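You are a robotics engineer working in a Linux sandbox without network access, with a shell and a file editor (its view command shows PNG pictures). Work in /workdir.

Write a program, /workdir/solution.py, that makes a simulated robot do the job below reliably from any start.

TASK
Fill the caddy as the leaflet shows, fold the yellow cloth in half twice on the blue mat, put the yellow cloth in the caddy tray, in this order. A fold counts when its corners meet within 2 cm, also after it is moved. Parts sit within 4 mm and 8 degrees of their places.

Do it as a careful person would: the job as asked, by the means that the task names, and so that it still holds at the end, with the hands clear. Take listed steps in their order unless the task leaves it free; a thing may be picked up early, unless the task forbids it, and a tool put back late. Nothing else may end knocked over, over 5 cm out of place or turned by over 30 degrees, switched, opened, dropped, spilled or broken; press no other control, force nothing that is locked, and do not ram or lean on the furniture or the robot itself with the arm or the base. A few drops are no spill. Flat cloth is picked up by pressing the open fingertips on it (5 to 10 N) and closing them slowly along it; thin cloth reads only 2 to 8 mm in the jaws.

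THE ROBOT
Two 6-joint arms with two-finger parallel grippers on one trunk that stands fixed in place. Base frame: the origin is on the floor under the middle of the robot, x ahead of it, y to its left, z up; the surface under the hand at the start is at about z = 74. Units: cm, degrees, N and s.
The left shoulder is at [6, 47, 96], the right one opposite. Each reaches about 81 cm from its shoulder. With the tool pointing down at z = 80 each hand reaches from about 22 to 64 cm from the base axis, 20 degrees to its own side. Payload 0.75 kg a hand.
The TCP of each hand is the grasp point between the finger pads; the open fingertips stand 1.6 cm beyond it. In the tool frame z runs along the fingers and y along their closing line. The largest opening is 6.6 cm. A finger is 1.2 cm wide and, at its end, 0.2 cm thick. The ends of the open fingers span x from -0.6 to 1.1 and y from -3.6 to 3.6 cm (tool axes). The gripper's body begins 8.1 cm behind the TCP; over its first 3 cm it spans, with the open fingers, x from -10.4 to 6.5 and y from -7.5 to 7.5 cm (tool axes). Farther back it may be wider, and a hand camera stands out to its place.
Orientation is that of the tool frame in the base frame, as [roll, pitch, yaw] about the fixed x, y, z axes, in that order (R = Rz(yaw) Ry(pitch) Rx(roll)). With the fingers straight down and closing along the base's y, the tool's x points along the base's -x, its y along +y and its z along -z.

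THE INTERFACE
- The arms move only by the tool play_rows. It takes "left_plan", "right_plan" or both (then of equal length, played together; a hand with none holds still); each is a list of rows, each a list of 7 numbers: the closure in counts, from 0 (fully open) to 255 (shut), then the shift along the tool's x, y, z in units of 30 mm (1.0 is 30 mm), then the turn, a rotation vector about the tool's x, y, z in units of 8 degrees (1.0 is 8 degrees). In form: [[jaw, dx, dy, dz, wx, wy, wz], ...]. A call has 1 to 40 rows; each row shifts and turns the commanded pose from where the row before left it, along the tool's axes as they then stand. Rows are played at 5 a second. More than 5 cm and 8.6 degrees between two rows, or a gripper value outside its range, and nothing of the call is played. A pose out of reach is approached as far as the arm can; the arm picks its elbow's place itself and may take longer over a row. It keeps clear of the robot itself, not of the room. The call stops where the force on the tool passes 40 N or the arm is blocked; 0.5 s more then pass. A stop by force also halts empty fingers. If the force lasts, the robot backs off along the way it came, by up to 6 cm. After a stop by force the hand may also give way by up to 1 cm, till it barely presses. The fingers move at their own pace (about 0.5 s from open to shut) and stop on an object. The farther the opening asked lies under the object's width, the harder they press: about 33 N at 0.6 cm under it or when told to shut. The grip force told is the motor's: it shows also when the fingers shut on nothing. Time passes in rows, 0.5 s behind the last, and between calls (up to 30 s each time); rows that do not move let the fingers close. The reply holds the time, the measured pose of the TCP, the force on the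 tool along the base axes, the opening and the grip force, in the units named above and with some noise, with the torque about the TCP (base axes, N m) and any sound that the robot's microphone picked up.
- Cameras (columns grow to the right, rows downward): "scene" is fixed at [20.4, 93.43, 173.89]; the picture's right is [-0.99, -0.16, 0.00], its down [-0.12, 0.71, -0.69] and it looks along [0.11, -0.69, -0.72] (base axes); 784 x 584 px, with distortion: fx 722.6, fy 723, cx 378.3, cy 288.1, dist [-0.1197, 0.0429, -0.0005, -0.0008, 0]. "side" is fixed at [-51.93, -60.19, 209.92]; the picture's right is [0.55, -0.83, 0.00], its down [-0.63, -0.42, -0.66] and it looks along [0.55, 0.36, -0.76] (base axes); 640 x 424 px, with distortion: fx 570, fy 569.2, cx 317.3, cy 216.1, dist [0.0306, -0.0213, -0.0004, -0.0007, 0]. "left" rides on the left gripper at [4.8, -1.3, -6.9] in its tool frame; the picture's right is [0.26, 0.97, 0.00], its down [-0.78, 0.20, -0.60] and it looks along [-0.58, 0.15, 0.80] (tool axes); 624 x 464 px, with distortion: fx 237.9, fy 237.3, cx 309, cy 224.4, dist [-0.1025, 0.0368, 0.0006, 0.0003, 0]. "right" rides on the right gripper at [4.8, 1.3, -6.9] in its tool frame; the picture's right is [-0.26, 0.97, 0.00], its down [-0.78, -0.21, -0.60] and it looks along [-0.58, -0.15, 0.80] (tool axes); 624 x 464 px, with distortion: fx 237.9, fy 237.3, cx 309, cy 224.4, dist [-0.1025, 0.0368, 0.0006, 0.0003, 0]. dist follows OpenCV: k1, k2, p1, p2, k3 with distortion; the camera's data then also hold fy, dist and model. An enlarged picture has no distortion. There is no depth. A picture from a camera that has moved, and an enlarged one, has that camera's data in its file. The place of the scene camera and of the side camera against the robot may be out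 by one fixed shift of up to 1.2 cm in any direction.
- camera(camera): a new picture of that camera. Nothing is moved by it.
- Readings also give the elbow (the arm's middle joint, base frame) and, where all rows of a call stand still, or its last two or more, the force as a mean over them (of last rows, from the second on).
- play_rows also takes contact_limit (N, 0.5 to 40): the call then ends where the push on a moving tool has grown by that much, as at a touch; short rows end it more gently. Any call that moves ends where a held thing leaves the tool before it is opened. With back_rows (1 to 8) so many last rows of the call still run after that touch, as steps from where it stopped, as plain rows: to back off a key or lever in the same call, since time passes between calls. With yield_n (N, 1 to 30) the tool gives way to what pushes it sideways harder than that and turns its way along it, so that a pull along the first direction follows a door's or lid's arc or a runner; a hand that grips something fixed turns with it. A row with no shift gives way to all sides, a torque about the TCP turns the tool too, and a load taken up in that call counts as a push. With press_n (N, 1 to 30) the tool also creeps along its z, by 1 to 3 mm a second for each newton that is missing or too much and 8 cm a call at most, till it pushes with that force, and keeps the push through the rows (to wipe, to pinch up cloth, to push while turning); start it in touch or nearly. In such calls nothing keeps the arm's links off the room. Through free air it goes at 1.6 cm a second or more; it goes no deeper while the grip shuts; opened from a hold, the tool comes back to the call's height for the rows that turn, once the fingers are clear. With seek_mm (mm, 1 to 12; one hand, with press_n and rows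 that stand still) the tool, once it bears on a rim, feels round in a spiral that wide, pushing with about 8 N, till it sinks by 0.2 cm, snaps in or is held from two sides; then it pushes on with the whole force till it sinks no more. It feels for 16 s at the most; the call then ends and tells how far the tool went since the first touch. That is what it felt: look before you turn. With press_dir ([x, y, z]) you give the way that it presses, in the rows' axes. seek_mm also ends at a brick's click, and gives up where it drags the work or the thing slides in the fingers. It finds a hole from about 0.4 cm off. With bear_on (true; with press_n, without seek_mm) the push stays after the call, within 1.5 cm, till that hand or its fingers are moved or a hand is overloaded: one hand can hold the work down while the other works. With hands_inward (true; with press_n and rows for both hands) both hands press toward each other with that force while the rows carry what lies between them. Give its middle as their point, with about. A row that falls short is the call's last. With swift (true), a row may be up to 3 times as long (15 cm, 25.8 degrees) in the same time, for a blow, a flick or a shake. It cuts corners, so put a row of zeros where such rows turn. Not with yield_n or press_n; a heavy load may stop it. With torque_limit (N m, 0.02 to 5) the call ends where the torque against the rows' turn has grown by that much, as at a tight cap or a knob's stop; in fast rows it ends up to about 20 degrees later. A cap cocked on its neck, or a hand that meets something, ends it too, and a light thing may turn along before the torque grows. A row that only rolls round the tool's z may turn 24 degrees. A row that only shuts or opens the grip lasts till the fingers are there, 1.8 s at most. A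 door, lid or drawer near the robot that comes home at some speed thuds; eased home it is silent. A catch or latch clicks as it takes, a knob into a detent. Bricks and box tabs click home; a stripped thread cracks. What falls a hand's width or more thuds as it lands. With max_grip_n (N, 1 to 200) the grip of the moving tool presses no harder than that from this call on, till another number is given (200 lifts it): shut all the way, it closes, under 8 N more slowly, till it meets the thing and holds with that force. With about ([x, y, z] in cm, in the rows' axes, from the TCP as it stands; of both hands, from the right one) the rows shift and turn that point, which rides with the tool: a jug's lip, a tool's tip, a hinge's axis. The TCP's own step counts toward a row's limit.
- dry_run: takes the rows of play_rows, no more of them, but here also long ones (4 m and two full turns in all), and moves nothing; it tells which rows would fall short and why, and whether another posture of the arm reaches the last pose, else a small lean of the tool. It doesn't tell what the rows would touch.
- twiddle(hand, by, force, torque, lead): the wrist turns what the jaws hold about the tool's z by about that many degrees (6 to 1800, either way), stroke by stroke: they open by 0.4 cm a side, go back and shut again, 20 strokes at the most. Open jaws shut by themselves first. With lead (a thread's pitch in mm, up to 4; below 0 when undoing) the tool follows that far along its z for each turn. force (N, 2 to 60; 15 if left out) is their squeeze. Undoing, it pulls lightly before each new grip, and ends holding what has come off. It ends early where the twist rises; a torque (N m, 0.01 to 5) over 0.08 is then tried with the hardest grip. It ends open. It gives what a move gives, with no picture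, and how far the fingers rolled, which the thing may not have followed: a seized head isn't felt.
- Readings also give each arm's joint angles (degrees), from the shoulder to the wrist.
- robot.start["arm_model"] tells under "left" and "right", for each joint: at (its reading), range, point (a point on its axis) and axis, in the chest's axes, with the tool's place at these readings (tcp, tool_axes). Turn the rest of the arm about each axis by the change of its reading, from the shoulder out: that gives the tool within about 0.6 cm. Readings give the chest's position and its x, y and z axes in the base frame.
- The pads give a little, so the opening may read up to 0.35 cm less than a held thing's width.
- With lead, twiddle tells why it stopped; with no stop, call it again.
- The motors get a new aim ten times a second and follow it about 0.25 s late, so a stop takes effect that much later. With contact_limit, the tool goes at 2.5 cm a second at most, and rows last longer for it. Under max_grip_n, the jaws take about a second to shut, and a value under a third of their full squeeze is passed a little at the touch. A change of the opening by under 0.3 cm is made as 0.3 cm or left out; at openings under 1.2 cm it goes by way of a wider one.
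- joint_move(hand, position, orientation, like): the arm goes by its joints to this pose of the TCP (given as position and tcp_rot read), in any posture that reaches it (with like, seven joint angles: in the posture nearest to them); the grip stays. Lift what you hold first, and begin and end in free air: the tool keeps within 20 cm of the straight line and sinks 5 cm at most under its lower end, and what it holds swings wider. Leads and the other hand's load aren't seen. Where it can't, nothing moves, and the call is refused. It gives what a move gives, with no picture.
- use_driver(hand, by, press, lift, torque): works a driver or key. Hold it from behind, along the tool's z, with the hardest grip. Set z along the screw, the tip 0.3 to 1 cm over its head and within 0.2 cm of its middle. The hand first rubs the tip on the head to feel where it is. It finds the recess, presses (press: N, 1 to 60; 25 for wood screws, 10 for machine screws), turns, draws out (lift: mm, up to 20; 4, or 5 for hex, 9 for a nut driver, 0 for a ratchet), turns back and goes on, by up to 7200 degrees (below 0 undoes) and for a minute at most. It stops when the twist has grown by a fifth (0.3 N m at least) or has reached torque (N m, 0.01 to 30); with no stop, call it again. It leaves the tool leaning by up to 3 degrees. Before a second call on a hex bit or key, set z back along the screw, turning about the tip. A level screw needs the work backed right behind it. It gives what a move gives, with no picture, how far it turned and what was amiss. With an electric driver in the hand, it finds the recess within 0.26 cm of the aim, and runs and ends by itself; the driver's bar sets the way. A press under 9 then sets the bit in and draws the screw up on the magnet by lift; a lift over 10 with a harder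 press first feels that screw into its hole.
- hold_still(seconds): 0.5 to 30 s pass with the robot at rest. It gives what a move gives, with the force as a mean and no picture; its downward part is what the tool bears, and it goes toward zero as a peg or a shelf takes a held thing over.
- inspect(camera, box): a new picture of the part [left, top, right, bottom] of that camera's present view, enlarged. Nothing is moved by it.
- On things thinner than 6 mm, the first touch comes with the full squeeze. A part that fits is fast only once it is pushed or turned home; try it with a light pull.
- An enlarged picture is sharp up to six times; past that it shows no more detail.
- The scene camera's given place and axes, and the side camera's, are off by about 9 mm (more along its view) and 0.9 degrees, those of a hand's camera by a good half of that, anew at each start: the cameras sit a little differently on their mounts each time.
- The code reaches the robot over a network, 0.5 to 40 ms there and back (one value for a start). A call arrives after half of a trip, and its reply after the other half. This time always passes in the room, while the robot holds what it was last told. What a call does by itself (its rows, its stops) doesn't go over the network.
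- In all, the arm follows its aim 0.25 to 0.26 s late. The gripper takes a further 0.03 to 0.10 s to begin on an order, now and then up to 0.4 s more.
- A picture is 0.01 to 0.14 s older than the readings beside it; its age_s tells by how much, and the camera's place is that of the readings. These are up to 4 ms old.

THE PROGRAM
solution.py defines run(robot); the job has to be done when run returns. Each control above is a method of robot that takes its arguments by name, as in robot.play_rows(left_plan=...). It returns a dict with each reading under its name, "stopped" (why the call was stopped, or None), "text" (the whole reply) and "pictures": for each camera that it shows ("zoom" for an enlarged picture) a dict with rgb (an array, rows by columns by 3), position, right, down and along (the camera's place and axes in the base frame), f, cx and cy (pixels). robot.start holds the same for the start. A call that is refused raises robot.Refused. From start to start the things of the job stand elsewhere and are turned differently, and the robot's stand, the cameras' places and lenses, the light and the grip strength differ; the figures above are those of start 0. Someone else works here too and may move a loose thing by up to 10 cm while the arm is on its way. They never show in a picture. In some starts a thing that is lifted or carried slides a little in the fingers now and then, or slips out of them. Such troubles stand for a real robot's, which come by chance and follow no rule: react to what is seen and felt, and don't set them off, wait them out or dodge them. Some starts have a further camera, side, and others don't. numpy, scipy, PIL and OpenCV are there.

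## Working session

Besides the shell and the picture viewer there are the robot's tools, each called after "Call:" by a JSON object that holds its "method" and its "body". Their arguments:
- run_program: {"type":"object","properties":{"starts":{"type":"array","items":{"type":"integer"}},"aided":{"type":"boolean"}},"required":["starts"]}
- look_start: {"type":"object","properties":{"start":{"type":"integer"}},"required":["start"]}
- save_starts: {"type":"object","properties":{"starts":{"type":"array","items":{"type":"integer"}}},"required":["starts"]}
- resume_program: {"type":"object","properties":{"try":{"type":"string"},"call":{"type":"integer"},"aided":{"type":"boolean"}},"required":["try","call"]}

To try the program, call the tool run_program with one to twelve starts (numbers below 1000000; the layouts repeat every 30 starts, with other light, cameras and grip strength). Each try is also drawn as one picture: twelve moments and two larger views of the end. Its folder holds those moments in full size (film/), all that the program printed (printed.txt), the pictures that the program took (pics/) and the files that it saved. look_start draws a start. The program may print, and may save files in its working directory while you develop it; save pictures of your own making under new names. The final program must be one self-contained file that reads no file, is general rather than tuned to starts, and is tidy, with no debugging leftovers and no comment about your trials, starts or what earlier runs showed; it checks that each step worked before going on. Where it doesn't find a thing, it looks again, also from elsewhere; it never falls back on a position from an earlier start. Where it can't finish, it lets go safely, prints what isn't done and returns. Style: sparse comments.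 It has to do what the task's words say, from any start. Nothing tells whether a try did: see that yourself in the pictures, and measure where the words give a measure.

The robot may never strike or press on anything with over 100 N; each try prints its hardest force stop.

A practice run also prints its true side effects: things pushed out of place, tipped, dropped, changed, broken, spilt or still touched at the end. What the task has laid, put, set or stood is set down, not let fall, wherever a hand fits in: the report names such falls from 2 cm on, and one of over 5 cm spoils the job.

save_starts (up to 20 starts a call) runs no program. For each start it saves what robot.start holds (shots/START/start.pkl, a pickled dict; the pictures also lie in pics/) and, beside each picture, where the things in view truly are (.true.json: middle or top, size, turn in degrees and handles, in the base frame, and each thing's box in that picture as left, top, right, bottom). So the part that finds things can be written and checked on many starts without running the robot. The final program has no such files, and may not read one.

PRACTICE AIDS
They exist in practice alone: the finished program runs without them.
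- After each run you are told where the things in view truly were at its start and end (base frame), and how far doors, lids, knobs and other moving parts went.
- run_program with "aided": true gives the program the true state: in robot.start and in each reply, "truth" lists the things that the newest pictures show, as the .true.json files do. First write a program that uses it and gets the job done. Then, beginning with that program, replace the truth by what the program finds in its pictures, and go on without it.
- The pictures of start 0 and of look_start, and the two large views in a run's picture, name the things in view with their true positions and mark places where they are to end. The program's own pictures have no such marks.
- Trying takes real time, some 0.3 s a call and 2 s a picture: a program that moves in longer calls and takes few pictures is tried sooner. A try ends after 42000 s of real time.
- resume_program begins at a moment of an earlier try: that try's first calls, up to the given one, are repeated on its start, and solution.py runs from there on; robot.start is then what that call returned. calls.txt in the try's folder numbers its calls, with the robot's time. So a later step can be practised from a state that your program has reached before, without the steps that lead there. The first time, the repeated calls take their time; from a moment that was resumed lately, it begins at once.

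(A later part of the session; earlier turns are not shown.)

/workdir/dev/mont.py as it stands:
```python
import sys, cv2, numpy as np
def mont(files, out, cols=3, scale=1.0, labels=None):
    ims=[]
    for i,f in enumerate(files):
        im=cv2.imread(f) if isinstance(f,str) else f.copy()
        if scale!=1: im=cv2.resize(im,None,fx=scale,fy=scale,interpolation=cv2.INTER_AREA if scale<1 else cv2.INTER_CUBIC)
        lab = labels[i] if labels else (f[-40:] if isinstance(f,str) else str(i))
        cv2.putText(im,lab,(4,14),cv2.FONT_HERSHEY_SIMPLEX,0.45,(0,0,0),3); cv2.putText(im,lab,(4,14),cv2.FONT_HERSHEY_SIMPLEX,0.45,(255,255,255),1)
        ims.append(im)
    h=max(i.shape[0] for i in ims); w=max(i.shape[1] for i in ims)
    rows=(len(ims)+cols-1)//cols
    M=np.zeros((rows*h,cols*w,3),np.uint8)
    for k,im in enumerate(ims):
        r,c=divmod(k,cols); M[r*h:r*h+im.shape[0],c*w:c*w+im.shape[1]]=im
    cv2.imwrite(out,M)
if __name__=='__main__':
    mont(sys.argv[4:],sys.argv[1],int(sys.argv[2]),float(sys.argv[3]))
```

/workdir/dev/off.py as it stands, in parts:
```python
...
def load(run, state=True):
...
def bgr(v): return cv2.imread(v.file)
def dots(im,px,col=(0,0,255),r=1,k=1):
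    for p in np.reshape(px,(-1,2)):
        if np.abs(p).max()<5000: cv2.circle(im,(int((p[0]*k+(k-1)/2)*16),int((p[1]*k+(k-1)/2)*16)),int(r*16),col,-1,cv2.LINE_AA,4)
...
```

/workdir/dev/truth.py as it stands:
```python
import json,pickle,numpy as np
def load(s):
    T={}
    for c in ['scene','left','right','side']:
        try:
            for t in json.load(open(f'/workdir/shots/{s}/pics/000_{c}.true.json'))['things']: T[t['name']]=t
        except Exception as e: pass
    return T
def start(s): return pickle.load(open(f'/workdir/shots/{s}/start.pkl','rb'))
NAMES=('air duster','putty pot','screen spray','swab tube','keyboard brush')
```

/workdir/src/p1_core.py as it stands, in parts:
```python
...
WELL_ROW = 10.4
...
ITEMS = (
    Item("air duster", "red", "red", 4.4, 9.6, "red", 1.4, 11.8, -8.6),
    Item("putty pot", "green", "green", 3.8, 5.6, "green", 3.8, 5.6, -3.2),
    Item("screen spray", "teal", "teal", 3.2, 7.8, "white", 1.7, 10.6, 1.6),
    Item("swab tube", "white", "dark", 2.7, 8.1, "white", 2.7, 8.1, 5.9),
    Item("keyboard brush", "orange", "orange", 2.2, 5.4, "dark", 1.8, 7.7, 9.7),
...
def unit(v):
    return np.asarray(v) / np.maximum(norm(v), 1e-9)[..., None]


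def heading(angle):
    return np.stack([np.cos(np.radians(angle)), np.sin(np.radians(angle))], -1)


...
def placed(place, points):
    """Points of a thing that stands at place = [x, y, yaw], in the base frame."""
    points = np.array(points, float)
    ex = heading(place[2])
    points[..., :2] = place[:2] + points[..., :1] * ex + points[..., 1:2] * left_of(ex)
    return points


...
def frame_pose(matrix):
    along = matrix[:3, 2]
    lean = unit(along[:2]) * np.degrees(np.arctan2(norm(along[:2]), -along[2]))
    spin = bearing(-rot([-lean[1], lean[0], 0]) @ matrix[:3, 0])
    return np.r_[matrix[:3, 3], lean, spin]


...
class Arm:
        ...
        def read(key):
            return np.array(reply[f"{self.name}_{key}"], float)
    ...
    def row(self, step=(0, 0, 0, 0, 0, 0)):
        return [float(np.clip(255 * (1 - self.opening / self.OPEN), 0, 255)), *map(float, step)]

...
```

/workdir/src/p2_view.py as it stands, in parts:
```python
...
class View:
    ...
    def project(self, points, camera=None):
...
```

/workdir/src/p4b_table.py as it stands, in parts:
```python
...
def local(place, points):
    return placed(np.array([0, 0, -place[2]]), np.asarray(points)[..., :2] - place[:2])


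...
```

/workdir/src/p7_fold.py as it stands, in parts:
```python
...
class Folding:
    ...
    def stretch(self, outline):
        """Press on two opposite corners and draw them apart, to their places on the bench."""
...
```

```bash
cd /workdir; cat src/p3_survey.py; cat dev/hook.py dev/rs.py dev/ms.py
```

```text
# ---------------------------------------------------------------- mat, caddy and calibration

Marks = namedtuple("Marks", "view thing points rays normals")


def balance_colours(views):
    """Take the camera's colour cast from the way it shows the mat."""
    blues = np.concatenate([view.raw[view.mask("blue")] for view in views])
    if len(blues) > 8000:
        views[0].arm.balance = MAT_COLOUR / np.median(blues, 0)


def find_rectangle(views, colour, size, yaws, near=(50, 0), span=75):
    """Rough place of the rectangle of this size that has this colour inside and wood around it."""
    votes = [(view, 1.0 * view.mask(colour) - view.mask("wood")) for view in views]
    best = size.prod() / 3, None
    for yaw in yaws:
        spots = placed(np.r_[near, yaw], grid((0, 0), span, 1.0))
        vote = np.clip(sum(sample(m, v.project(at_height(spots, TABLE))) for v, m in votes), -1, 1)
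        inner, outer = (cv2.boxFilter(vote, -1, tuple(int(s) + band for s in size), normalize=False)
                        for band in (0, 6))
        score = 2 * inner - outer
        if score.max() > best[0]:
            best = score.max(), np.r_[spots.reshape(-1, 2)[score.argmax()], yaw]
    return best[1]


def border(size):
    """Points round a rectangle, with their outward directions."""
    corners = size / 2 * [[-1, -1], [1, -1], [1, 1], [-1, 1]]
    sides = [np.linspace(a, b, 42)[1:-1] for a, b in zip(corners, np.roll(corners, -1, 0))]
    return np.concatenate(sides), np.repeat([-90, 0, 90, 180], 40)


def edge_marks(view, thing, colour, place, points, outward, span):
    """Where the colour gives way to wood, sought within span pixels of these points."""
    outward, expected = heading(place[2] + outward), placed(place, points)
    pixels = view.project(expected)
    normals = unit(left_of(view.project(expected + 0.01 * at_height(left_of(outward), 0)) - pixels))
    steps = np.arange(-span - 5, span + 5.1, 0.5)
    lines = pixels[:, None] + steps[:, None] * normals[:, None]
    inside, wood = (np.roll(ndimage.uniform_filter1d(sample(view.mask(name), lines), 5), shift, 1)
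                    for name, shift in ((colour, 7), ("wood", -7)))
    between = (inside * wood > 0.9) & (np.abs(steps) <= span)
    rise = np.maximum(np.gradient(sample(view.tint("orange"), lines), axis=1), 1e-3)
    peak = steps[(rise * between).argmax(1)]
    offset = np.average(steps + 0 * rise, 1, rise ** 2 * (np.abs(steps - peak[:, None]) <= 2.5))
    found = between.any(1)
    return Marks(view, thing, points[found], view.rays(pixels + offset[:, None] * normals)[found], normals[found])


def mat_marks(view, mat, span):
    points, outward = border(MAT_SIZE)
    return edge_marks(view, "mat", "blue", mat, at_height(points, MAT_TOP), outward, span)


def wall_marks(view, caddy, span):
    points, outward = border(CADDY_SIZE)
    faces_camera = ((view.frame[:2, 3] - placed(caddy, points)) * heading(caddy[2] + outward)).sum(1) > 0
    heights = np.where(faces_camera, TABLE, np.where(points[:, 1] > WELL_ROW - 3, RIM, WALL_TOP))
    return edge_marks(view, "caddy", "dark", caddy, at_height(points, heights), outward, span)


def ring(item, count=16):
    return at_height([item.well, WELL_ROW] + (item.width / 2 + 0.3) * heading(np.arange(count) * 360 / count), RIM)


def find_caddy(view):
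    """Rough place of the caddy from the row of coloured rims round its wells, or None."""
    cell = 0.2
    spots = grid(view.on_level(view.size * [0.5, 0.25], RIM), 36, cell)
    pixels, answers = view.project(at_height(spots, RIM)), []
    for item in ITEMS:
        tint = sample(view.tint(item.colour), pixels)
        offsets = np.round((ring(item)[:, :2] - [item.well, WELL_ROW]) / cell).astype(int)
        around = np.sort([np.roll(tint, -o[::-1], (0, 1)) for o in offsets], 0)[3]
        answer = np.clip((around - cv2.dilate(tint, disc(item.width / 4 / cell)) - 4) / 20, 0, 1)
        answers.append(cv2.GaussianBlur(cv2.dilate(answer, disc(3)), (0, 0), 1.5))
    best = 2.3, None
    for yaw in np.arange(-180, 0, 1.5):
        offsets = placed(np.array([0, 0, yaw]), [[item.well, 0] for item in ITEMS]) / cell
        score = sum(np.roll(a, -np.round(o[::-1]).astype(int), (0, 1)) for a, o in zip(answers, offsets))
        if score.max() > best[0]:
            best = score.max(), np.r_[spots.reshape(-1, 2)[score.argmax()] - WELL_ROW * heading(yaw + 90), yaw]
    if best[1] is None or len(rim_marks(view, best[1], 12).points) < 2 * 4:
        return None
    return best[1]


def rim_marks(view, caddy, span, items=ITEMS):
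    """Middles of the rims that show whole, sought within span pixels of where they are expected."""
    points, found = [], []
    shifts = grid((0, 0), span, span / 24).reshape(-1, 1, 2)
    for item in items:
        outline = view.project(placed(caddy, ring(item, 24)))
        if not view.shows(outline).all() or np.linalg.eigvalsh(np.cov(outline.T))[0] < 6:
            continue
        tint = view.tint(item.colour)
        hole = sample(tint, 0.4 * outline + 0.6 * outline.mean(0) + shifts).mean(1, keepdims=True)
        contrast = sample(tint, outline + shifts) - hole
        score = np.sqrt(np.maximum(contrast, 0)).mean(1)
        best = contrast[score.argmax()]
        if best.min() > max(6, 0.3 * np.median(best)):
            shift = np.average(shifts[:, 0], 0, np.maximum(score - 0.9 * score.max(), 0))
            if np.abs(shift).max() < 0.85 * span:
                points.append([item.well, WELL_ROW, RIM])
                found.append(view.project(placed(caddy, points[-1])) + shift)
    points, found = np.reshape(points, (-1, 3)), np.reshape(found, (-1, 2))
    return Marks(view, "caddy", points.repeat(2, 0), view.rays(found).repeat(2, 0),
                 np.tile(2.5 * np.eye(2), (len(points), 1)))


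def mark_misfit(points, cameras, rays, normals):
    """Distance of the marks from where they were seen, in units of about a pixel."""
    local = np.einsum("ni,nij->nj", points - cameras[:, :3, 3], cameras[:, :3, :3])
    return 240 * ((local[:, :2] / local[:, 2:] - rays[:, :2]) * normals).sum(1)


def track_caddy(view, caddy):
    """The caddy's place, measured anew near the given one, or None."""
    camera = view.frame
    for span in (12, 4):
        marks = wall_marks(view, caddy, span), rim_marks(view, caddy, span)
        points, rays, normals = (np.concatenate(part) for part in list(zip(*marks))[2:])
        if len(points) < 25:
            return None

        def misfit(place):
            return mark_misfit(placed(place, points), camera[None].repeat(len(points), 0), rays, normals)

        caddy, covariance = robust_fit(misfit, caddy, caddy, (1, 1, 3), 0.4)
    return caddy if np.median(np.abs(misfit(caddy))) < 1 and np.trace(covariance) < 0.1 else None


class Survey:
    """Fits the places of mat and caddy together with the errors of both arms and their cameras."""

    # distance, spin, lean outward, lean sideways
    STANCES = ((42, 0, 0, 0), (34, 65, -5, 0), (28, 60, 25, 25), (28, -25, 15, 30), (40, 0, 50, 0),
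               (28, 25, 15, -30), (28, -60, 25, -25), (34, -65, -5, 0), (26, 0, -15, 0), (26, 0, 30, 0))

    def __init__(self, arms):
        self.arms, self.views, self.marks = arms, [], []
        self.mat = self.caddy = None

    def tour(self, arm, sights):
        for index, (distance, spin, out, aside) in enumerate(self.STANCES):
            sight = sights()[index % len(sights())]
            ahead = arm.outward(sight)
            stance = facing(at_height(sight, TABLE), distance, bearing(ahead) + spin,
                            out * ahead + aside * left_of(ahead))
            stance[2] = max(stance[2], CLEAR)
            arm.move(within_reach(arm, stance), wait=1)
            self.add(look(arm))

    def add(self, view):
        self.views.append(view)
        balance_colours([seen for seen in self.views if seen.arm is view.arm])
        self.marks.append(mat_marks(view, self.mat, 35))
        self.fit()
        if self.caddy is None:
            self.caddy = find_caddy(view)
        if self.caddy is not None:
            self.marks.append(rim_marks(view, self.caddy, 14))
            self.fit()

    def refine(self):
        self.marks = [mat_marks(view, self.mat, 4) for view in self.views]
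        if self.caddy is not None:
            self.marks += [find(view, self.caddy, 5) for view in self.views for find in (rim_marks, wall_marks)]
        return self.fit()

    def fit(self):
        groups = []
        for number, arm in enumerate(self.arms):
            for thing in ("mat", "caddy"):
                marks = [m for m in self.marks if m.view.arm is arm and m.thing == thing and len(m.points)]
                if marks:
                    groups.append((number, thing, np.array([m.view.joints for m in marks]),
                                   np.array([m.view.reading for m in marks]),
                                   np.repeat(range(len(marks)), [len(m.points) for m in marks]),
                                   *(np.concatenate(part) for part in list(zip(*marks))[2:])))
        if not groups:
            return np.inf

        def misfit(x):
            places, errors = {"mat": x[:3], "caddy": x[3:6]}, x[6:].reshape(2, -1)
            return np.concatenate([
                mark_misfit(placed(places[thing], points),
                            self.arms[number].camera(joints, readings, errors[number])[index], rays, normals)
                for number, thing, joints, readings, index, points, rays, normals in groups])

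        places = np.r_[self.mat, np.zeros(3) if self.caddy is None else self.caddy]
        errors = np.concatenate([arm.error for arm in self.arms])
        x, _ = robust_fit(misfit, np.r_[places, errors], np.r_[places, 0 * errors],
                          np.r_[[10] * 6, Arm.ERROR_SPREAD, Arm.ERROR_SPREAD], 0.4)
        self.mat, self.caddy = x[:3], None if self.caddy is None else x[3:6]
        for arm, error in zip(self.arms, x[6:].reshape(2, -1)):
            arm.error = error
        return np.median(np.abs(misfit(x)))


CLEAR = TABLE + 19


def within_reach(arm, tool):
    """The pose, drawn toward the shoulder or pushed from it as far as the arm needs."""
    options = (shifted(tool, way * size * arm.outward(tool)) for size in range(60) for way in (-1, 1))
    return next((option for option in options if arm.reaches(option, 57)), tool)


def raised(tool, z):
    return shifted(tool, z=max(z - tool[2], 0))


def travel(arm, tool):
    """Go there over the top of everything on the table."""
    arm.untangle()
    if arm.move(raised(arm.pose, CLEAR), raised(tool, CLEAR), tool, wait=1):
        raise Trouble(f"the {arm.name} arm was stopped on its way")


def park(arm):
    rest = pose((30, 48 * arm.side), 106, 0)
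    if norm(arm.pose[:3] - rest[:3]) > 4:
        travel(arm, rest)


def survey_table(robot, left, right):
    survey = Survey((left, right))
    views = [View(arm, robot.start["pictures"][arm.name]) for arm in (left, right)]
    park(right)
    for y in (22, 42, 2):
        left.move(pose((36, y), 112, 0), wait=1)
        views.append(look(left))
        balance_colours(views[2:])
        survey.mat = find_rectangle(views, "blue", MAT_SIZE, range(-180, 0, 3))
        if survey.mat is not None:
            break
    else:
        raise Trouble("the blue mat was not found")
    survey.add(views[-1])

    def near_mat(*spots):
        return list(placed(np.r_[survey.mat[:2], wrap(survey.mat[2], 90)], spots))

    def wells():
        return [] if survey.caddy is None else [placed(survey.caddy, [0, WELL_ROW])]

    survey.tour(left, lambda: near_mat((0, -12), (-12, 12), (-12, -14), (10, -18), (10, 12)))
    park(left)
    survey.tour(right, lambda: near_mat((0, -26), (-14, -24)) + wells())
    survey.refine()
    if survey.refine() > 1 or survey.caddy is None:
        raise Trouble("the mat and the caddy could not be measured")
    return survey


import pickle, time
np.set_printoptions(precision=2, suppress=True, linewidth=200)
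LOG = dict(views=[], ev=[]); T0 = time.time(); TRUTH = {}; LAST = {}; NCALL = [0]; NOW = [0]
def note_(*a):
    with open('log.txt', 'a') as f: print('[%d %.0f %.0f]' % (NCALL[0], NOW[0], time.time() - T0), *a, file=f)
def dump(): pickle.dump(LOG, open('log.pkl', 'wb'))
class Spy:
    def __init__(s, robot):
        s.r = robot; s.start = robot.start; s.Refused = robot.Refused; s.take(robot.start)
        LOG['start'] = {k: v for k, v in robot.start.items() if k != 'pictures'}
    def take(s, r):
        LAST.update({a: b for a, b in r.items() if a.startswith(('left_', 'right_'))})
        NOW[0] = r.get('time', NOW[0]) or 0
        for t in r.get('truth') or []: TRUTH[t['name']] = dict(t, at=NCALL[0])
    def __getattr__(s, k):
        def f(**kw):
            r = getattr(s.r, k)(**kw); NCALL[0] += 1; s.take(r)
            if r.get('stopped'): note_('STOP', k, r['stopped'])
            for name, pic in (r.get('pictures') or {}).items():
                LOG['views'].append(dict(call=NCALL[0], cam=kw.get('camera'), pic={a: b for a, b in pic.items() if a != 'rgb'},
                    reply=dict(LAST, truth=r.get('truth'))))
            return r
        return f
def shot(robot, tag, cam='scene'):
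    robot.camera(camera=cam); t = TRUTH['yellow cloth']; LOG['views'][-1]['tag'] = tag
    note_('SHOT', tag, t['at'] == NCALL[0], t['own_corners'], t['lies_open'], t['top_z'], {k: v for k, v in t.items() if k not in ('name', 'centre', 'corners', 'top_z', 'own_corners', 'lies_open', 'box', 'at')})
ROBOT = []; LOG['marks'] = []; CYCLE = [0]; P = {}
def mark(tag, arm=None, **kw):
    if arm is not None: look(arm)
    t = TRUTH.get('yellow cloth') or {}
    if arm is not None and t and t['at'] != NCALL[0] or tag in SHOTS: ROBOT[0].camera(camera='scene'); t = TRUTH.get('yellow cloth') or {}
    LOG['views'][-1]['tag'] = '%d %s' % (CYCLE[0], tag)
    LOG['marks'].append(dict(kw, tag=tag, cycle=CYCLE[0], call=NCALL[0], t=NOW[0], view=len(LOG['views']) - 1, P=dict(P), arm=arm and arm.name,
        c=np.array(t.get('own_corners', np.zeros((4, 3)))), open=t.get('lies_open'), top=t.get('top_z'), fresh=t.get('at') == NCALL[0],
        **{a.name: dict(tool=a.tool, gap=float(a.gap), force=a.force) for a in ROBOT[1:]}))
    note_('MARK', tag, *['%.2f' % a.gap for a in ROBOT[1:]], kw)
SHOTS = set()
def where(item):
    t = TRUTH.get(item.name) or {}
    return np.r_[t.get('centre', [0, 0, 0]), t.get('tilt', 0)]
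import traceback
def setup(robot):
    robot, L, R, mat, caddy = restore(robot); ROBOT[:] = robot, L, R
    T = Table.__new__(Table); T.left, T.right, T.mat, T.caddy, T.places = L, R, mat, caddy, {}
    T.places = {i: T.well(i) for i in ITEMS}
    for a in (L, R): a.opening = 0.0 if a.gap < 1 else float(a.gap)
    return Folding(T), L, R
def run(robot):
    try: go(*setup(robot))
    except Trouble as e: print(e)
    except Exception: print(traceback.format_exc()[-500:])
    finally: dump(); print('t', NOW[0], round(time.time() - T0))
import sys,re
exec(open('/workdir/dev/off.py').read())
np.set_printoptions(precision=1)
def tips(m,a): return (m[a]['tool']@[0,0,1.6,1])[:3]
def fmt(v): return re.sub(r'\s+',' ',str(np.round(v,1).tolist() if not isinstance(v,(str,type(None))) else v)).replace(', ',',')
STD=('tag','cycle','call','t','view','P','arm','c','open','top','fresh','left','right')
if __name__=='__main__':
  for run in sorted(glob.glob('/workdir/runs/'+sys.argv[1]+('' if '_' in sys.argv[1] else '*'))):
    for m in pickle.load(open(run+'/log.pkl','rb'))['marks']:
        if re.fullmatch(sys.argv[2],m['tag']) and (len(sys.argv)<4 or str(m['cycle']) in sys.argv[3].split(',') or '%s.%d'%(run.split('start')[-1],m['cycle']) in sys.argv[3].split(',')):
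            print('%s.%d'%(run.split('start')[-1],m['cycle']),m['tag'],'v%d'%m['view'],*[k+'='+fmt(v) for k,v in m.items() if k not in STD],'c',fmt(m['c']),'L',fmt(tips(m,'left')),'R',fmt(tips(m,'right')))
```

```bash
cd /workdir; cat dev/cs.py; python3 dev/cs.py 057 | cut -c1-600; cat dev/off.py; ls runs | tail -22
```

```text
exec(open('/workdir/dev/off.py').read())
# one line per run: caddy events
for run in sorted(glob.glob('/workdir/runs/'+sys.argv[1]+'*')):
    if not os.path.exists(run+'/log.pkl'): continue
    D=pickle.load(open(run+'/log.pkl','rb')); s=''; name=None
    for m in D['marks']:
        t=m['tag']
        if t=='identify':
            it=[i for i in ITEMS if i.name==m['item']][0]
            if name!=it.name: name=it.name; s+=' |'+name.split()[1][:3]
            e=norm(m['place'][:3]+m['place'][3:]*it.height/2-m['true'][:3])
            s+=' '+m['kind']+('!%.0f(v%d)'%(e,m['view']) if e>1.7 else '')
        if t=='plan': s+=' %s%d%s'%(m['hand'][0],m['tilt'],{60:'',68:'s',132:'l'}[m['steepest']])
        if t=='dipped': s+=' d%d'%len(m['trace'])
        if t=='seated' and len(m['trace']): s+='/%.1f'%-m['trace'][-1][2]
        if t=='trouble': s+=' <%s>'%m['why'].split()[-1]
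        if t=='overview' and (m['fits']==0 or norm(m['moved'][:2])>1): s+=' {%d,%.1f}'%(m['fits'],norm(m['moved'][:2]))
    print(run.split('start')[-1],s)
30  |dus S r20 d4/2.4 W |pot S r12 d3/2.3 W |spr S r4 d4/2.4 W |tub S r0 d3/2.4 W |bru S r12 d2/2.5 S!6(v60) r12 <hand> W
31  {3,1.9} |dus S r52 d1/2.5 W |pot S r56 d2/2.5 W |spr S r36 d3/2.5 W |tub S r48 d8 d9 d9 <well> {3,1.6} L r96l L r52 d8 d7 d9/0.4 <well> L r56 d9 d8 d9 <well> L r52 d8 d8/0.5 d3/0.4 <well> L r52 d9 d9 d8/0.4 <well> L r52 d8 d9 d9 <well> L r52 d9 d9 d9 <well>
32  |dus S r16 d4/2.5 W |pot S r8 d3/2.5 W |spr S r0 <hand> S r0 d6/2.5 W |tub S r0 d6/2.7 W |bru S r12 d4/1.8 {3,1.0} L!2(v64) r48 d6/2.5 L!2(v69) r-108l L!3(v73) r68s <hand> L!4(v77) r68s <hand> L!4(v81) r68s <hand> L!3(v85) r-72l L r68s <hand>
33  |dus S r36 d9 d5/2.5 W |pot S r28 d3/2.6 W |spr S r24 d4/2.3 W |tub S r16 d9 d9 d9 <well> S r16 d2/2.4 W |bru S!12(v63) r20 <hand> S r20 d5/2.5 W
36  |dus S l24 d5/2.3 W |pot S r0s S r56 d8 d6/2.4 W |spr S r48 d4/2.8 {3,1.8} ?!87(v49) L l44s S r56 d1/2.5 {1,40.3} L!4(v61)
37  |dus S r40 d3/1.8 W |pot S r36 d6/2.6 W |spr S r32 d6/2.3 W |tub S r32 d4/1.9 W |bru S r28 d9 d9 d9 <well> S r28 d4/2.5 W
40  |dus S l28 d2/2.6 W |pot S l60 d4/2.2 W |spr S r32 d7/2.4 W |tub S r24 d6/2.5 W |bru S r16 d9 d9 d9 <well> S r16 d2/2.5 W
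41  {3,2.5} |dus S r48 d8/2.6 W |pot S r40 d3/2.4 W |spr S r28 d4/2.6 W |tub S r20 d4/2.6 W |bru S!8(v56) r16 <was> S r16 d5/2.5 W
43  |dus S r20 d5/2.5 W |pot S r16 d3/2.5 W |spr S r12 d4/2.7 W |tub S r12 d9 d9 d5/2.3 W |bru S r16 d9 d9 d9 <well> S r16 d2/2.4 W
44  |dus S r32 d4/2.5 W |pot S r24 d4/2.5 W |spr S r16 d2/2.6 W |tub S r16 d6/2.3 W |bru S r20 d7 d9 d9 <well> S r20 d4/2.5 W
45  |dus S r24 d3/2.5 W |pot S r16 d1/2.6 W |spr S r12 d2/2.4 W |tub S r12 d4/2.6 W |bru S r12 d7 d8 d9 <well> S r12 d1/2.4 W
47  |dus S r44 d7/2.7 W |pot S r36 <hand> S r36 d3/2.5 W |spr S r28 d3/2.5 W |tub S r24 d4/2.4 W |bru S r20 d8/2.5 W
import sys, glob, pickle, os
sys.path.insert(0,'/workdir/dev')
exec(''.join(open(f).read() for f in sorted(glob.glob('/workdir/src/p*.py'))))
from mont import mont
import truth as TR
np.set_printoptions(precision=2,suppress=True,linewidth=200)
class Rb: pass
def load(run, state=True):
    run = sorted(glob.glob('/workdir/runs/'+run))[-1]
    D=pickle.load(open(run+'/log.pkl','rb')); rb=Rb(); rb.start=D['start']
    arms={n:Arm(rb,n) for n in ('left','right')}
    if state and 'state' in D: arms['left'].error=D['state']['L']; arms['right'].error=D['state']['R']
    if state and 'bal' in D.get('state',{}): arms['left'].balance,arms['right'].balance=D['state']['bal']
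    fs=[f for f in sorted(glob.glob(run+'/pics/*.png'),key=lambda f:int(f.split('/')[-1].split('_')[0])) if '/000_' not in f][-len(D['views']):]
    def view(i):
        l=D['views'][i]; a=arms[l['cam']]; a.note(l['reply'])
        v=View(a,dict(l['pic'],rgb=cv2.imread(fs[i])[...,::-1].copy())); v.call=l['call']; v.truth={t['name']:t for t in l['reply'].get('truth') or []}; v.tool=a.tool; v.log=l; v.file=fs[i]
        return v
    D.update(arms=arms,view=view,n=len(D['views']),files=fs,run=run)
    return D
def bgr(v): return cv2.imread(v.file)
def dots(im,px,col=(0,0,255),r=1,k=1):
    for p in np.reshape(px,(-1,2)):
        if np.abs(p).max()<5000: cv2.circle(im,(int((p[0]*k+(k-1)/2)*16),int((p[1]*k+(k-1)/2)*16)),int(r*16),col,-1,cv2.LINE_AA,4)
def top(D,i,centre,half=22,cell=.07,z=74.35):
    l=D['views'][i]; sp=grid((0,0),half,cell); sp=np.stack([centre[0]-sp[...,1],centre[1]-sp[...,0]],-1)
    if l['cam'] in D['arms']: v=D['view'](i); cam=v.frame
    else: v=View(D['arms']['left'],dict(l['pic'],rgb=cv2.imread(D['files'][i]))); cam=v.reading
    im=np.uint8(sample(cv2.imread(D['files'][i]),v.project(at_height(sp,z),cam)))
    for t in l['reply'].get('truth') or []:
        if t['name']=='yellow cloth':
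            for n,c in enumerate(t['own_corners']):
                p=(int((centre[1]-c[1]+half)/cell),int((centre[0]-c[0]+half)/cell)); cv2.circle(im,p,2,(0,0,255),-1); cv2.putText(im,str(n),p,0,.5,(0,0,255))
    return im
def marked(D,i):
    im=cv2.imread(D['files'][i])
    if D['views'][i]['cam'] in D['arms']:
        v=D['view'](i)
        if 'yellow cloth' in v.truth: dots(im,v.project(np.array(v.truth['yellow cloth']['own_corners'])),(0,0,255),2.5)
    return im
055_start42
056_start0
057_start30
057_start31
057_start32
057_start33
057_start36
057_start37
057_start40
057_start41
057_start43
057_start44
057_start45
057_start47
058_start0
059_start0
060_start0
061_start0
062_start37
063_start37
064_start37
065_start37
```

```bash
cd /workdir; cat > dev/cs2.py <<'E'
exec(open('/workdir/dev/off.py').read())
for run in sorted(glob.glob('/workdir/runs/'+sys.argv[1]+'*')):
    D=pickle.load(open(run+'/log.pkl','rb')); last=None
    for m in D['marks']:
        t=m['tag']
        if t=='identify':
            it=[i for i in ITEMS if i.name==m['item']][0]; idm=m
            err=m['place'][:3]+m['place'][3:]*it.height/2-m['true'][:3]
        if t=='plan': pl=m; n=0
        if t=='dipped':
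            n+=1
            if n>1: continue
            T=m[m['arm']]['tool']; c=(np.linalg.inv(T)@[*m['true'][:3],1])[:3]
            tr=[x for x in D['views'][m['view']]['reply']['truth'] if x['name']==it.name]
            tilt=np.radians(pl['tilt']); h=max(4.6,it.shoulder-1.8)-it.height/2
            print(run.split('start')[-1],it.name[-5:],idm['kind'],'err',err,'tilt',pl['tilt'],'n',len(m['trace']),'c_tool',c,'true tilt %.0f'%m['true'][3],'end',m['trace'][-1])
E
python3 dev/cs2.py 057 | grep -E "tube|brush" | cut -c1-200; python3 - <<'E'
import pickle,glob
D=pickle.load(open('/workdir/runs/057_start37/log.pkl','rb'))
m=[m for m in D['marks'] if m['tag']=='dipped'][-2]
print(D['views'][m['view']]['reply']['truth'])
E
```

```text
30  tube S err [0.28 0.39 0.05] tilt 0 n 3 c_tool [0.58 0.46 1.91] true tilt 10 end [-0.09  0.04 -0.67]
30 brush S err [0.52 0.35 0.05] tilt 12 n 2 c_tool [0.89 0.44 0.39] true tilt 9 end [ 0.29  0.11 -0.71]
31  tube S err [0.23 0.12 0.05] tilt 48 n 8 c_tool [1.81 0.07 0.96] true tilt 18 end [-0.87 -0.14  0.09]
31  tube L err [ 0.3   0.17 -0.05] tilt 52 n 8 c_tool [1.72 0.04 2.19] true tilt 18 end [-0.89  0.03 -0.35]
31  tube L err [0.17 0.06 0.05] tilt 56 n 9 c_tool [1.87 0.17 2.  ] true tilt 10 end [-0.77  0.04 -0.2 ]
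31  tube L err [ 0.22  0.15 -0.05] tilt 52 n 8 c_tool [1.9  0.13 1.93] true tilt 22 end [-0.88 -0.01 -0.15]
31  tube L err [ 0.27  0.17 -0.05] tilt 52 n 9 c_tool [1.76 0.07 2.15] true tilt 23 end [-0.97  0.08 -0.37]
31  tube L err [0.26 0.08 0.05] tilt 52 n 8 c_tool [1.83 0.07 1.99] true tilt 12 end [-0.84  0.04 -0.14]
31  tube L err [ 0.25  0.19 -0.05] tilt 52 n 9 c_tool [1.89 0.14 1.96] true tilt 11 end [-0.84  0.06 -0.27]
32  tube S err [1.11 0.02 0.05] tilt 0 n 6 c_tool [0.2  1.11 2.13] true tilt 11 end [-0.35  0.04 -0.62]
32 brush S err [1.11 0.02 0.05] tilt 12 n 4 c_tool [0.28 1.1  0.49] true tilt 23 end [-0.55 -0.07 -0.69]
32 brush L err [ 1.64 -0.16 -1.4 ] tilt 48 n 6 c_tool [1.93 0.97 0.06] true tilt 22 end [-0.84  0.28 -1.11]
33  tube S err [-0.44 -0.2   0.05] tilt 16 n 9 c_tool [ 0.31 -0.29  2.27] true tilt 6 end [-1.2  -0.26  0.24]
33  tube S err [-0.5  -0.26  0.05] tilt 16 n 2 c_tool [-0.15 -0.23  2.17] true tilt 9 end [-0.07  0.08 -0.78]
33 brush S err [-0.6  -0.26  0.05] tilt 20 n 5 c_tool [-0.26 -0.33  0.96] true tilt 9 end [ 0.    0.05 -0.62]
37  tube S err [ 0.37 -0.65  0.05] tilt 32 n 4 c_tool [0.92 0.79 3.01] true tilt 10 end [-0.14  0.2  -0.69]
37 brush S err [ 1.11 -0.07  0.05] tilt 28 n 9 c_tool [0.41 0.71 0.73] true tilt 8 end [-0.96  0.02  0.27]
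37 brush S err [ 0.46 -0.65  0.05] tilt 28 n 4 c_tool [-0.2   0.67  1.15] true tilt 8 end [-0.21  0.17 -0.71]
40  tube S err [0.26 0.16 0.05] tilt 24 n 6 c_tool [1.15 0.13 1.9 ] true tilt 7 end [-0.65  0.08 -0.69]
40 brush S err [0.82 0.68 0.05] tilt 16 n 9 c_tool [1.2  0.22 0.41] true tilt 8 end [-0.82 -0.17  0.2 ]
40 brush S err [0.35 0.22 0.05] tilt 16 n 2 c_tool [0.52 0.26 0.58] true tilt 8 end [ 0.28  0.03 -0.6 ]
41  tube S err [-0.02  0.57  0.05] tilt 20 n 4 c_tool [ 1.57 -0.26  1.69] true tilt 8 end [-0.42  0.18 -0.61]
41 brush S err [0.04 0.53 0.05] tilt 16 n 5 c_tool [0.65 0.05 0.36] true tilt 9 end [-0.32  0.15 -1.1 ]
43  tube S err [-0.06  0.19  0.05] tilt 12 n 9 c_tool [0.65 0.01 1.99] true tilt 10 end [-0.83 -0.02  0.08]
43 brush S err [0.7  0.73 0.05] tilt 16 n 9 c_tool [1.33 0.09 0.1 ] true tilt 3 end [-0.61 -0.04  0.12]
43 brush S err [0.05 0.28 0.05] tilt 16 n 2 c_tool [0.24 0.02 0.68] true tilt 9 end [-0.05  0.07 -0.69]
44  tube S err [0.42 0.11 0.05] tilt 16 n 6 c_tool [1.14 0.4  2.16] true tilt 7 end [-0.5   0.08 -0.96]
44 brush S err [1.   0.53 0.05] tilt 20 n 7 c_tool [1.42 0.45 0.35] true tilt 9 end [-0.87 -0.08  0.32]
44 brush S err [0.44 0.26 0.05] tilt 20 n 4 c_tool [0.51 0.4  0.58] true tilt 9 end [-0.14  0.18 -0.68]
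45  tube S err [-0.88 -0.31  0.05] tilt 12 n 4 c_tool [-0.31 -0.71  2.46] true tilt 9 end [-0.18  0.18 -0.79]
45 brush S err [-0.42  0.15  0.05] tilt 12 n 7 c_tool [ 0.53 -1.1   0.61] true tilt 6 end [-0.89 -0.18  0.15]
45 brush S err [-1.1  -0.55  0.05] tilt 12 n 1 c_tool [-0.42 -1.11  0.88] true tilt 9 end [ 0.17  0.03 -0.69]
47  tube S err [ 0.68 -0.13  0.05] tilt 24 n 4 c_tool [0.91 0.69 2.11] true tilt 8 end [-0.03  0.13 -0.78]
47 brush S err [ 0.62 -0.11  0.05] tilt 20 n 8 c_tool [0.17 0.65 0.78] true tilt 8 end [-0.7   0.09 -1.07]
[{'name': 'air duster', 'centre': [63.0, -6.2, 80.3], 'size': [4.4, 4.4, 11.8], 'yaw': -64.0, 'tilt': 0, 'foot_top_z': [74.4, 86.2]}, {'name': 'putty pot', 'centre': [64.2, -11.5, 77.2], 'size': [3.8, 3.8, 5.6], 'yaw': -74.0, 'tilt': 0, 'foot_top_z': [74.4, 80.0]}, {'name': 'screen spray', 'centre': [65.0, -16.3, 79.7], 'size': [3.2, 3.2, 10.6], 'yaw': -140.0, 'tilt': 0, 'foot_top_z': [74.4, 85.0]}, {'name': 'swab tube', 'centre': [65.9, -20.4, 78.4], 'size': [2.7, 2.7, 8.1], 'yaw': 45.0, 'tilt': 0, 'foot_top_z': [74.4, 82.5]}, {'name': 'keyboard brush', 'centre': [66.3, -26.1, 80.9], 'size': [2.2, 2.2, 7.7], 'yaw': -103.0, 'tilt': 0, 'foot_top_z': [77.0, 84.7]}, {'name': 'yellow cloth', 'centre': [47.0, 25.1, 76.0], 'corners': [[56.1, 19.1, 74.3], [46.5, 38.0, 74.4], [37.2, 23.8, 75.2], [49.8, 17.5, 74.8]], 'top_z': 79.7, 'own_corners': [[37.2, 23.8, 75.2], [43.2, 21.0, 74.3], [56.1, 19.1, 74.3], [46.5, 38.0, 74.4]], 'lies_open': 0.23}, {'name': 'blue mat', 'top': [42.7, 18.0, 74.2], 'size': [39.6, 36.6], 'yaw': -77.0}, {'name': 'caddy tray', 'top': [51.6, -17.4, 74.4], 'size': [23.0, 19.8], 'yaw': -78.0}, {'name': 'caddy', 'centre': [54.5, -16.8, 75.5], 'size': [24.0, 26.8, 3.0], 'yaw': -78.0, 'tilt': 0, 'foot_top_z': [74.0, 77.0]}, {'name':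 'fan carton', 'centre': [29.5, 49.3, 75.2], 'size': [4.6, 4.6, 2.4], 'yaw': -70.0, 'tilt': 0, 'foot_top_z': [74.0, 76.4]}, {'name': 'white spares box right front ear', 'centre': [23.0, 56.6, 74.1], 'handles': [[20.8, 56.6, 74.1]], 'moves': 'turns', 'axis': [-0.23, 0.97, 0.0], 'pivot': [25.6, 57.2, 74.1], 'now': -0.0, 'shut_open': [90.0, 0.0]}, {'name': 'paste carton', 'centre': [41.1, 52.5, 75.1], 'size': [5.0, 2.8, 2.2], 'yaw': 7.0, 'tilt': 0, 'foot_top_z': [74.0, 76.2]}, {'name': 'white spares box right side', 'centre': [32.5, 58.9, 74.1], 'moves': 'turns', 'axis': [-0.97, -0.23, 0.0], 'pivot': [32.0, 61.0, 74.1], 'now': 0.0, 'shut_open': [90.0, 0.0]}, {'name': 'white spares box right back ear', 'centre': [41.7, 61.1, 74.1], 'handles': [[43.4, 62.0, 74.1]], 'moves': 'turns', 'axis': [0.23, -0.97, 0.0], 'pivot': [39.4, 60.5, 74.1], 'now': 0.0, 'shut_open': [90.0, 0.0]}, {'name': 'white spares box front wall', 'centre': [20.3, 68.6, 74.1], 'moves': 'turns', 'axis': [-0.23, 0.97, 0.0], 'pivot': [22.4, 69.1, 74.1], 'now': -0.0, 'shut_open': [90.0, 0.0]}, {'name': 'white spares box wall top', 'centre': [17.9, 68.1, 74.1], 'moves': 'turns', 'axis': [-0.23, 0.97, 0.0], 'pivot': [18.2, 68.1, 74.1], 'now': -0.0, 'shut_open': [90.0, 0.0]}]
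```

```bash
cd /workdir; cat > dev/ci.py <<'E'
exec(open('/workdir/dev/off.py').read())
# ci.py run:view ... : the three overview pictures of an identify mark, with the fitted outline
def outl(it,foot,axis):
    a=unit(np.cross(axis,[.3,.5,.1])); b=np.cross(axis,a); h=heading(np.arange(0,360,15))
    return np.concatenate([foot+z*axis+r*(h@[a,b]) for r,z in ((it.width/2,0),(it.width/2,it.shoulder),(it.cap_width/2,it.height))])
if __name__=='__main__':
  rows=[]
  for a in sys.argv[1:]:
    r,v=a.split(':'); D=load(r); m=[m for m in D['marks'] if m['tag']=='identify' and (m['view']==int(v) if v.isdigit() else v in m['item'])][0]
    it=[i for i in ITEMS if i.name==m['item']][0]; row=[]
    for i in range(m['view']-2,m['view']+1):
        V=D['view'](i); im=bgr(V); c=V.project(m['true'][:3]); k=3
        im=cv2.resize(im,None,fx=k,fy=k,interpolation=cv2.INTER_CUBIC); dots(im,V.project(outl(it,m['place'][:3],m['place'][3:])),(255,0,0),1,k)
        row.append(cv2.getRectSubPix(im,(330,280),tuple(c*k)))
    rows.append(np.hstack(row))
  cv2.imwrite('/workdir/view/a.png',np.vstack(rows))
E
python3 dev/ci.py 057_start37:brush 057_start44:brush 057_start33:63 057_start32:69
```

```text
(no output)
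```

View /workdir/view/a.png

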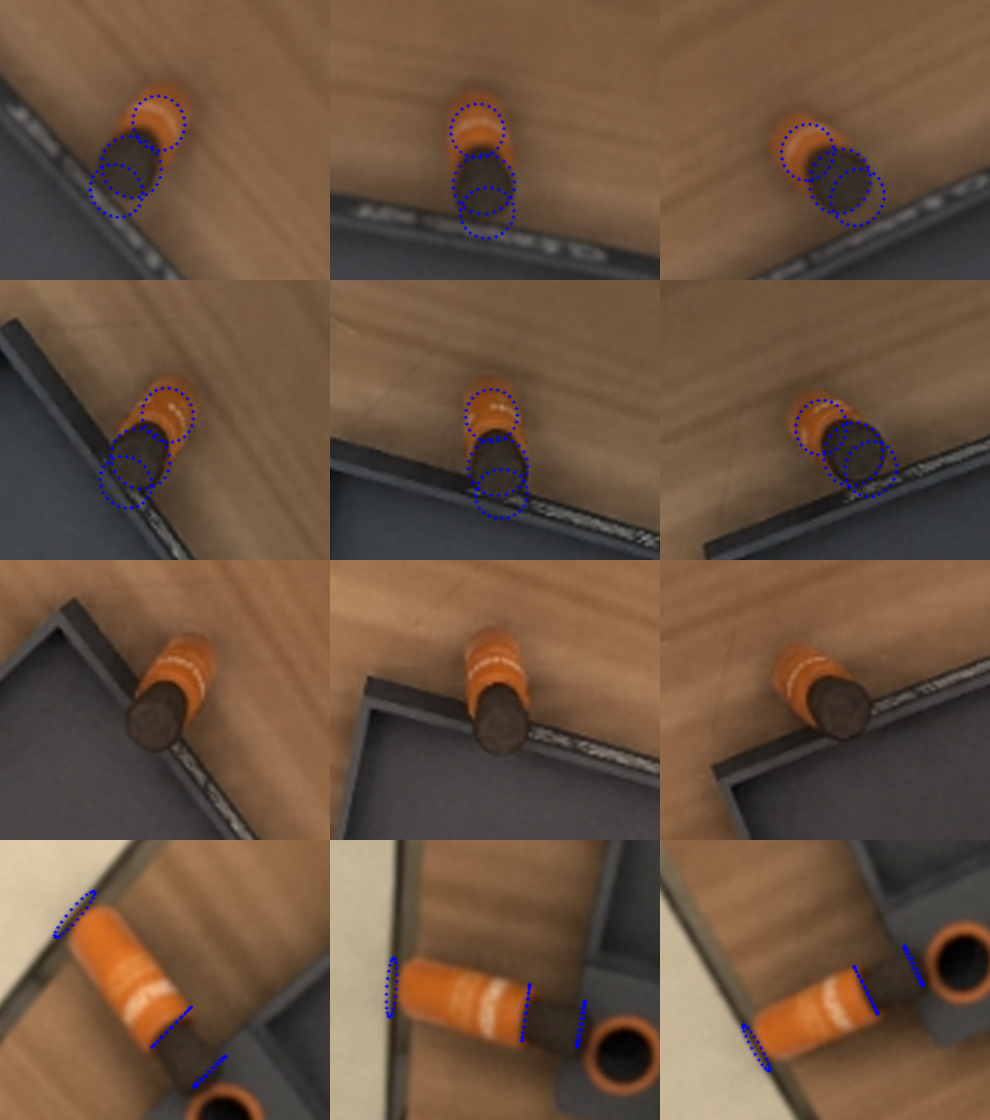

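```bash
cd /workdir; cat > /tmp/a.py <<'E'
exec(open('/workdir/dev/off.py').read())
for r,name,k in (('057_start31','swab tube',6),('057_start36','screen spray',2),('057_start32','keyboard brush',2)):
    D=load(r); n=0
    for m in D['marks']:
        if m['tag']=='identify': it=[i for i in ITEMS if i.name==m['item']][0]
        if m['tag']=='dipped' and it.name==name and n<k:
            n+=1; T={t['name']:t for t in D['views'][m['view']]['reply']['truth']}; c=T['caddy']; well=placed(np.r_[c['centre'][:2],c['yaw']],[it.well,WELL_ROW])
            tool=frame_pose(m[m['arm']]['tool']); t=T[name]
            print(r,'v',m['view'],'centre rel',local(np.r_[well,tool[5]],np.array(t['centre'])),t['tilt'],t['foot_top_z'],'F',m[m['arm']]['force'],'st %.1f'%D['arms'][m['arm']].stretch(tool))
            print('   x',m['trace'][:,0],'\n   z',m['trace'][:,2])
        if m['tag']=='seated' and it.name==name and len(m['trace']) and n<=k and k<3: print('  S x',m['trace'][:,0],'z',m['trace'][:,2], 'F',m['right']['force'])
E
python3 /tmp/a.py
```

```text
057_start31 v 50 centre rel [-6.23 -1.88] 18 [76.9, 85.5] F [16.7  3.9  0.4] st 56.9
   x [ 0.23  0.19 -0.03 -0.11 -0.12 -0.34 -0.76 -0.87] 
   z [0.11 0.11 0.1  0.1  0.1  0.09 0.1  0.09]
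057_start31 v 51 centre rel [-6.52 -1.52] 19 [77.0, 85.6] F [-9.8 -0.5  2.6] st 56.8
   x [ 0.51  0.4   0.26  0.08 -0.07 -0.28 -0.52 -0.62 -1.06] 
   z [0.08 0.09 0.08 0.07 0.31 0.08 0.06 0.07 0.14]
057_start31 v 52 centre rel [-6.29 -1.97] 19 [76.9, 85.5] F [17.2  5.   0.4] st 57.2
   x [ 0.53  0.43  0.37  0.08  0.04 -0.12 -0.4  -0.51 -0.73] 
   z [0.07 0.1  0.08 0.03 0.08 0.09 0.09 0.07 0.08]
057_start31 v 61 centre rel [-2.77 -3.28] 18 [76.5, 85.3] F [12.   5.2 -1.3] st 53.5
   x [ 0.29  0.24  0.04 -0.27 -0.31 -0.59 -0.68 -0.89] 
   z [-0.13 -0.12 -0.13 -0.18 -0.19 -0.22 -0.25 -0.35]
057_start31 v 62 centre rel [-2.73 -3.05] 19 [76.6, 85.4] F [13.8  4.  -4.1] st 53.5
   x [ 0.43  0.2   0.1  -0.17 -0.26 -0.55 -0.81] 
   z [ 0.23 -0.06 -0.08 -0.13 -0.18 -0.17 -0.23]
057_start31 v 63 centre rel [-2.71 -3.48] 22 [76.4, 85.2] F [ 5.1  2.9 -1.6] st 53.6
   x [ 0.46  0.33  0.19 -0.06 -0.14 -0.36 -0.49 -0.74 -0.96] 
   z [-0.07 -0.11 -0.17 -0.24 -0.23 -0.34 -0.34 -0.43 -0.48]
057_start36 v 46 centre rel [-4.32 -0.15] 52 [76.5, 86.4] F [17.7  8.5 -8.2] st 57.2
   x [ 0.5   0.13  0.05 -0.31] 
   z [ 0.59 -0.03  0.02 -0.72]
  S x [-0.45 -0.45 -0.54 -0.67  0.01  0.11] z [-1.37 -1.06 -1.46 -1.97 -2.24 -2.83] F [8.6 4.5 3.2]
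057_start36 v 58 centre rel [-3.67 -2.49] 57 [77.1, 86.5] F [3.7 2.6 2.4] st 57.4
   x [0.12] 
   z [-0.62]
  S x [ 0.11  0.15  0.12  0.09 -0.01 -0.13] z [-1.02 -1.35 -1.51 -1.65 -1.87 -2.52] F [4.7 1.9 6.4]
057_start32 v 61 centre rel [-1.06 -0.11] 23 [76.2, 84.3] F [10.4  1.2  5.5] st 48.8
   x [ 0.29  0.28 -0.08 -0.55] 
   z [-0.16 -0.18 -0.35 -0.69]
  S x [-0.62 -1.   -0.92 -1.07 -1.12 -0.43] z [-0.76 -1.18 -1.26 -1.38 -1.53 -1.76] F [-14.  -10.4  20.2]
057_start32 v 66 centre rel [-2.81  0.18] 22 [75.6, 83.7] F [2.5 1.4 3.6] st 40.8
   x [ 0.46  0.45  0.37  0.08 -0.48 -0.84] 
   z [ 0.21  0.17  0.12  0.13 -0.47 -1.11]
  S x [-0.84 -0.35 -0.1 ] z [-1.6  -2.05 -2.46] F [-7.1 -3.8  6.5]
```

```bash
cd /workdir; cat dev/vw.py; python3 dev/vw.py 057_start31 46,49,50,54,61,62 3; cp view/a.png view/b.png; python3 dev/vw.py 057_start36 43,45,46,48,57,58 3; grep -n STOP runs/057_start31/log.txt | head -5; grep -E "plan|carry|STOP|trouble" runs/057_start36/log.txt | head -24 | cut -c1-220
```

```text
exec(open('/workdir/dev/off.py').read())
# vw.py RUN ids cols [mask colour]: views with true cloth corners
D=load(sys.argv[1]+('' if '_' in sys.argv[1] else '*')); ids=[int(i) for i in sys.argv[2].split(',')]; cols=int(sys.argv[3]); ims=[]
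for i in ids:
    im=cv2.imread(D['files'][i]); l=D['views'][i]
    if l['cam'] in D['arms']:
        v=D['view'](i)
        if len(sys.argv)>4: cv2.drawContours(im,cv2.findContours(np.uint8(v.mask(sys.argv[4])),cv2.RETR_LIST,cv2.CHAIN_APPROX_NONE)[0],-1,(255,0,255),1)
        if 'yellow cloth' in v.truth: dots(im,v.project(np.array(v.truth['yellow cloth']['own_corners'])),(0,0,255),3)
    w=1200//cols; ims.append(cv2.resize(im,(w,w*3//4),interpolation=cv2.INTER_AREA))
mont(ims,'/workdir/view/a.png',cols,1,[str(i) for i in ids])
319:[703 1024 1438] STOP play_rows stopped in row 6 (left hand): the held thing left the tool; the commanded pose is now the measured one
343:[817 1194 1896] STOP play_rows stopped in row 1 (left hand): the arm was blocked (arm near the other arm); the commanded pose is now the measured one
368:[948 1416 2491] STOP play_rows stopped in row 6 (left hand): the held thing left the tool; the commanded pose is now the measured one
395:[1087 1638 3276] STOP play_rows stopped in row 6 (right hand): the held thing left the tool; the commanded pose is now the measured one
467:[1403 2174 4858] STOP play_rows stopped in row 6 (left hand): the held thing left the tool; the commanded pose is now the measured one
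[50 82 124] MARK plan 6.61 6.61 {'item': 'air duster', 'hand': 'left', 'tilt': 24, 'room': 0.7799999999999999, 'steepest': 60}
[57 96 133] MARK carry 4.27 6.61 {'lift': 4, 'detour': (0, 0)}
[87 141 179] MARK plan 4.87 6.61 {'item': 'putty pot', 'hand': 'right', 'tilt': 0, 'room': 0.805, 'steepest': 68}
[93 152 186] MARK carry 4.87 3.67 {'lift': 4, 'detour': (0, 0)}
[104 170 203] MARK plan 4.87 6.61 {'item': 'putty pot', 'hand': 'right', 'tilt': 56, 'room': np.float64(0.3910365737303533), 'steepest': 60}
[110 181 212] MARK carry 4.87 3.67 {'lift': 8, 'detour': (0, 0)}
[151 230 263] MARK plan 4.87 6.54 {'item': 'screen spray', 'hand': 'right', 'tilt': 48, 'room': np.float64(0.4799144480633557), 'steepest': 60}
[157 240 271] MARK carry 4.87 3.08 {'lift': 4, 'detour': (0, 0)}
[186 280 312] MARK plan 4.87 6.58 {'item': 'screen spray', 'hand': 'left', 'tilt': 44, 'room': np.float64(-0.32533732701782303), 'steepest': 68}
[194 298 323] MARK carry 3.08 6.58 {'lift': 4, 'detour': (0, 0)}
[206 324 349] MARK plan 4.65 6.58 {'item': 'screen spray', 'hand': 'right', 'tilt': 56, 'room': np.float64(0.4113574547848593), 'steepest': 60}
[212 334 356] MARK carry 4.65 3.08 {'lift': 4, 'detour': (0, 0)}
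[385 616 1064] STOP play_rows stopped in row 4 (right hand): the force on the tool passed its limit at 40 N (the readings are from after the stop); the commanded pose is now the measured one
[465 748 1455] STOP play_rows stopped in row 5 (left hand): the held thing left the tool; the commanded pose is now the measured one
[478 775 1546] STOP play_rows stopped in row 3 (right hand): the force on the tool passed its limit at 40 N (the readings are from after the stop); the commanded pose is now the measured one
[580 937 2043] STOP play_rows stopped in row 4 (right hand): the force on the tool passed its limit at 40 N (the readings are from after the stop); the commanded pose is now the measured one
[661 1076 2392] STOP play_rows stopped in row 4 (right hand): the force on the tool passed its limit at 40 N (the readings are from after the stop); the commanded pose is now the measured one
[945 1546 3841] STOP play_rows stopped in row 4 (right hand): the force on the tool passed its limit at 46 N (the readings are from after the stop); the commanded pose is now the measured one
[1006 1641 4098] STOP play_rows stopped in row 3 (right hand): the force on the tool passed its limit at 46 N (the readings are from after the stop); the commanded pose is now the measured one
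[1075 1743 4357] STOP play_rows stopped in row 4 (right hand): the force on the tool passed its limit at 40 N (the readings are from after the stop); the commanded pose is now the measured one
[1136 1846 4601] STOP play_rows stopped in row 3 (right hand): the force on the tool passed its limit at 40 N (the readings are from after the stop); the commanded pose is now the measured one
```

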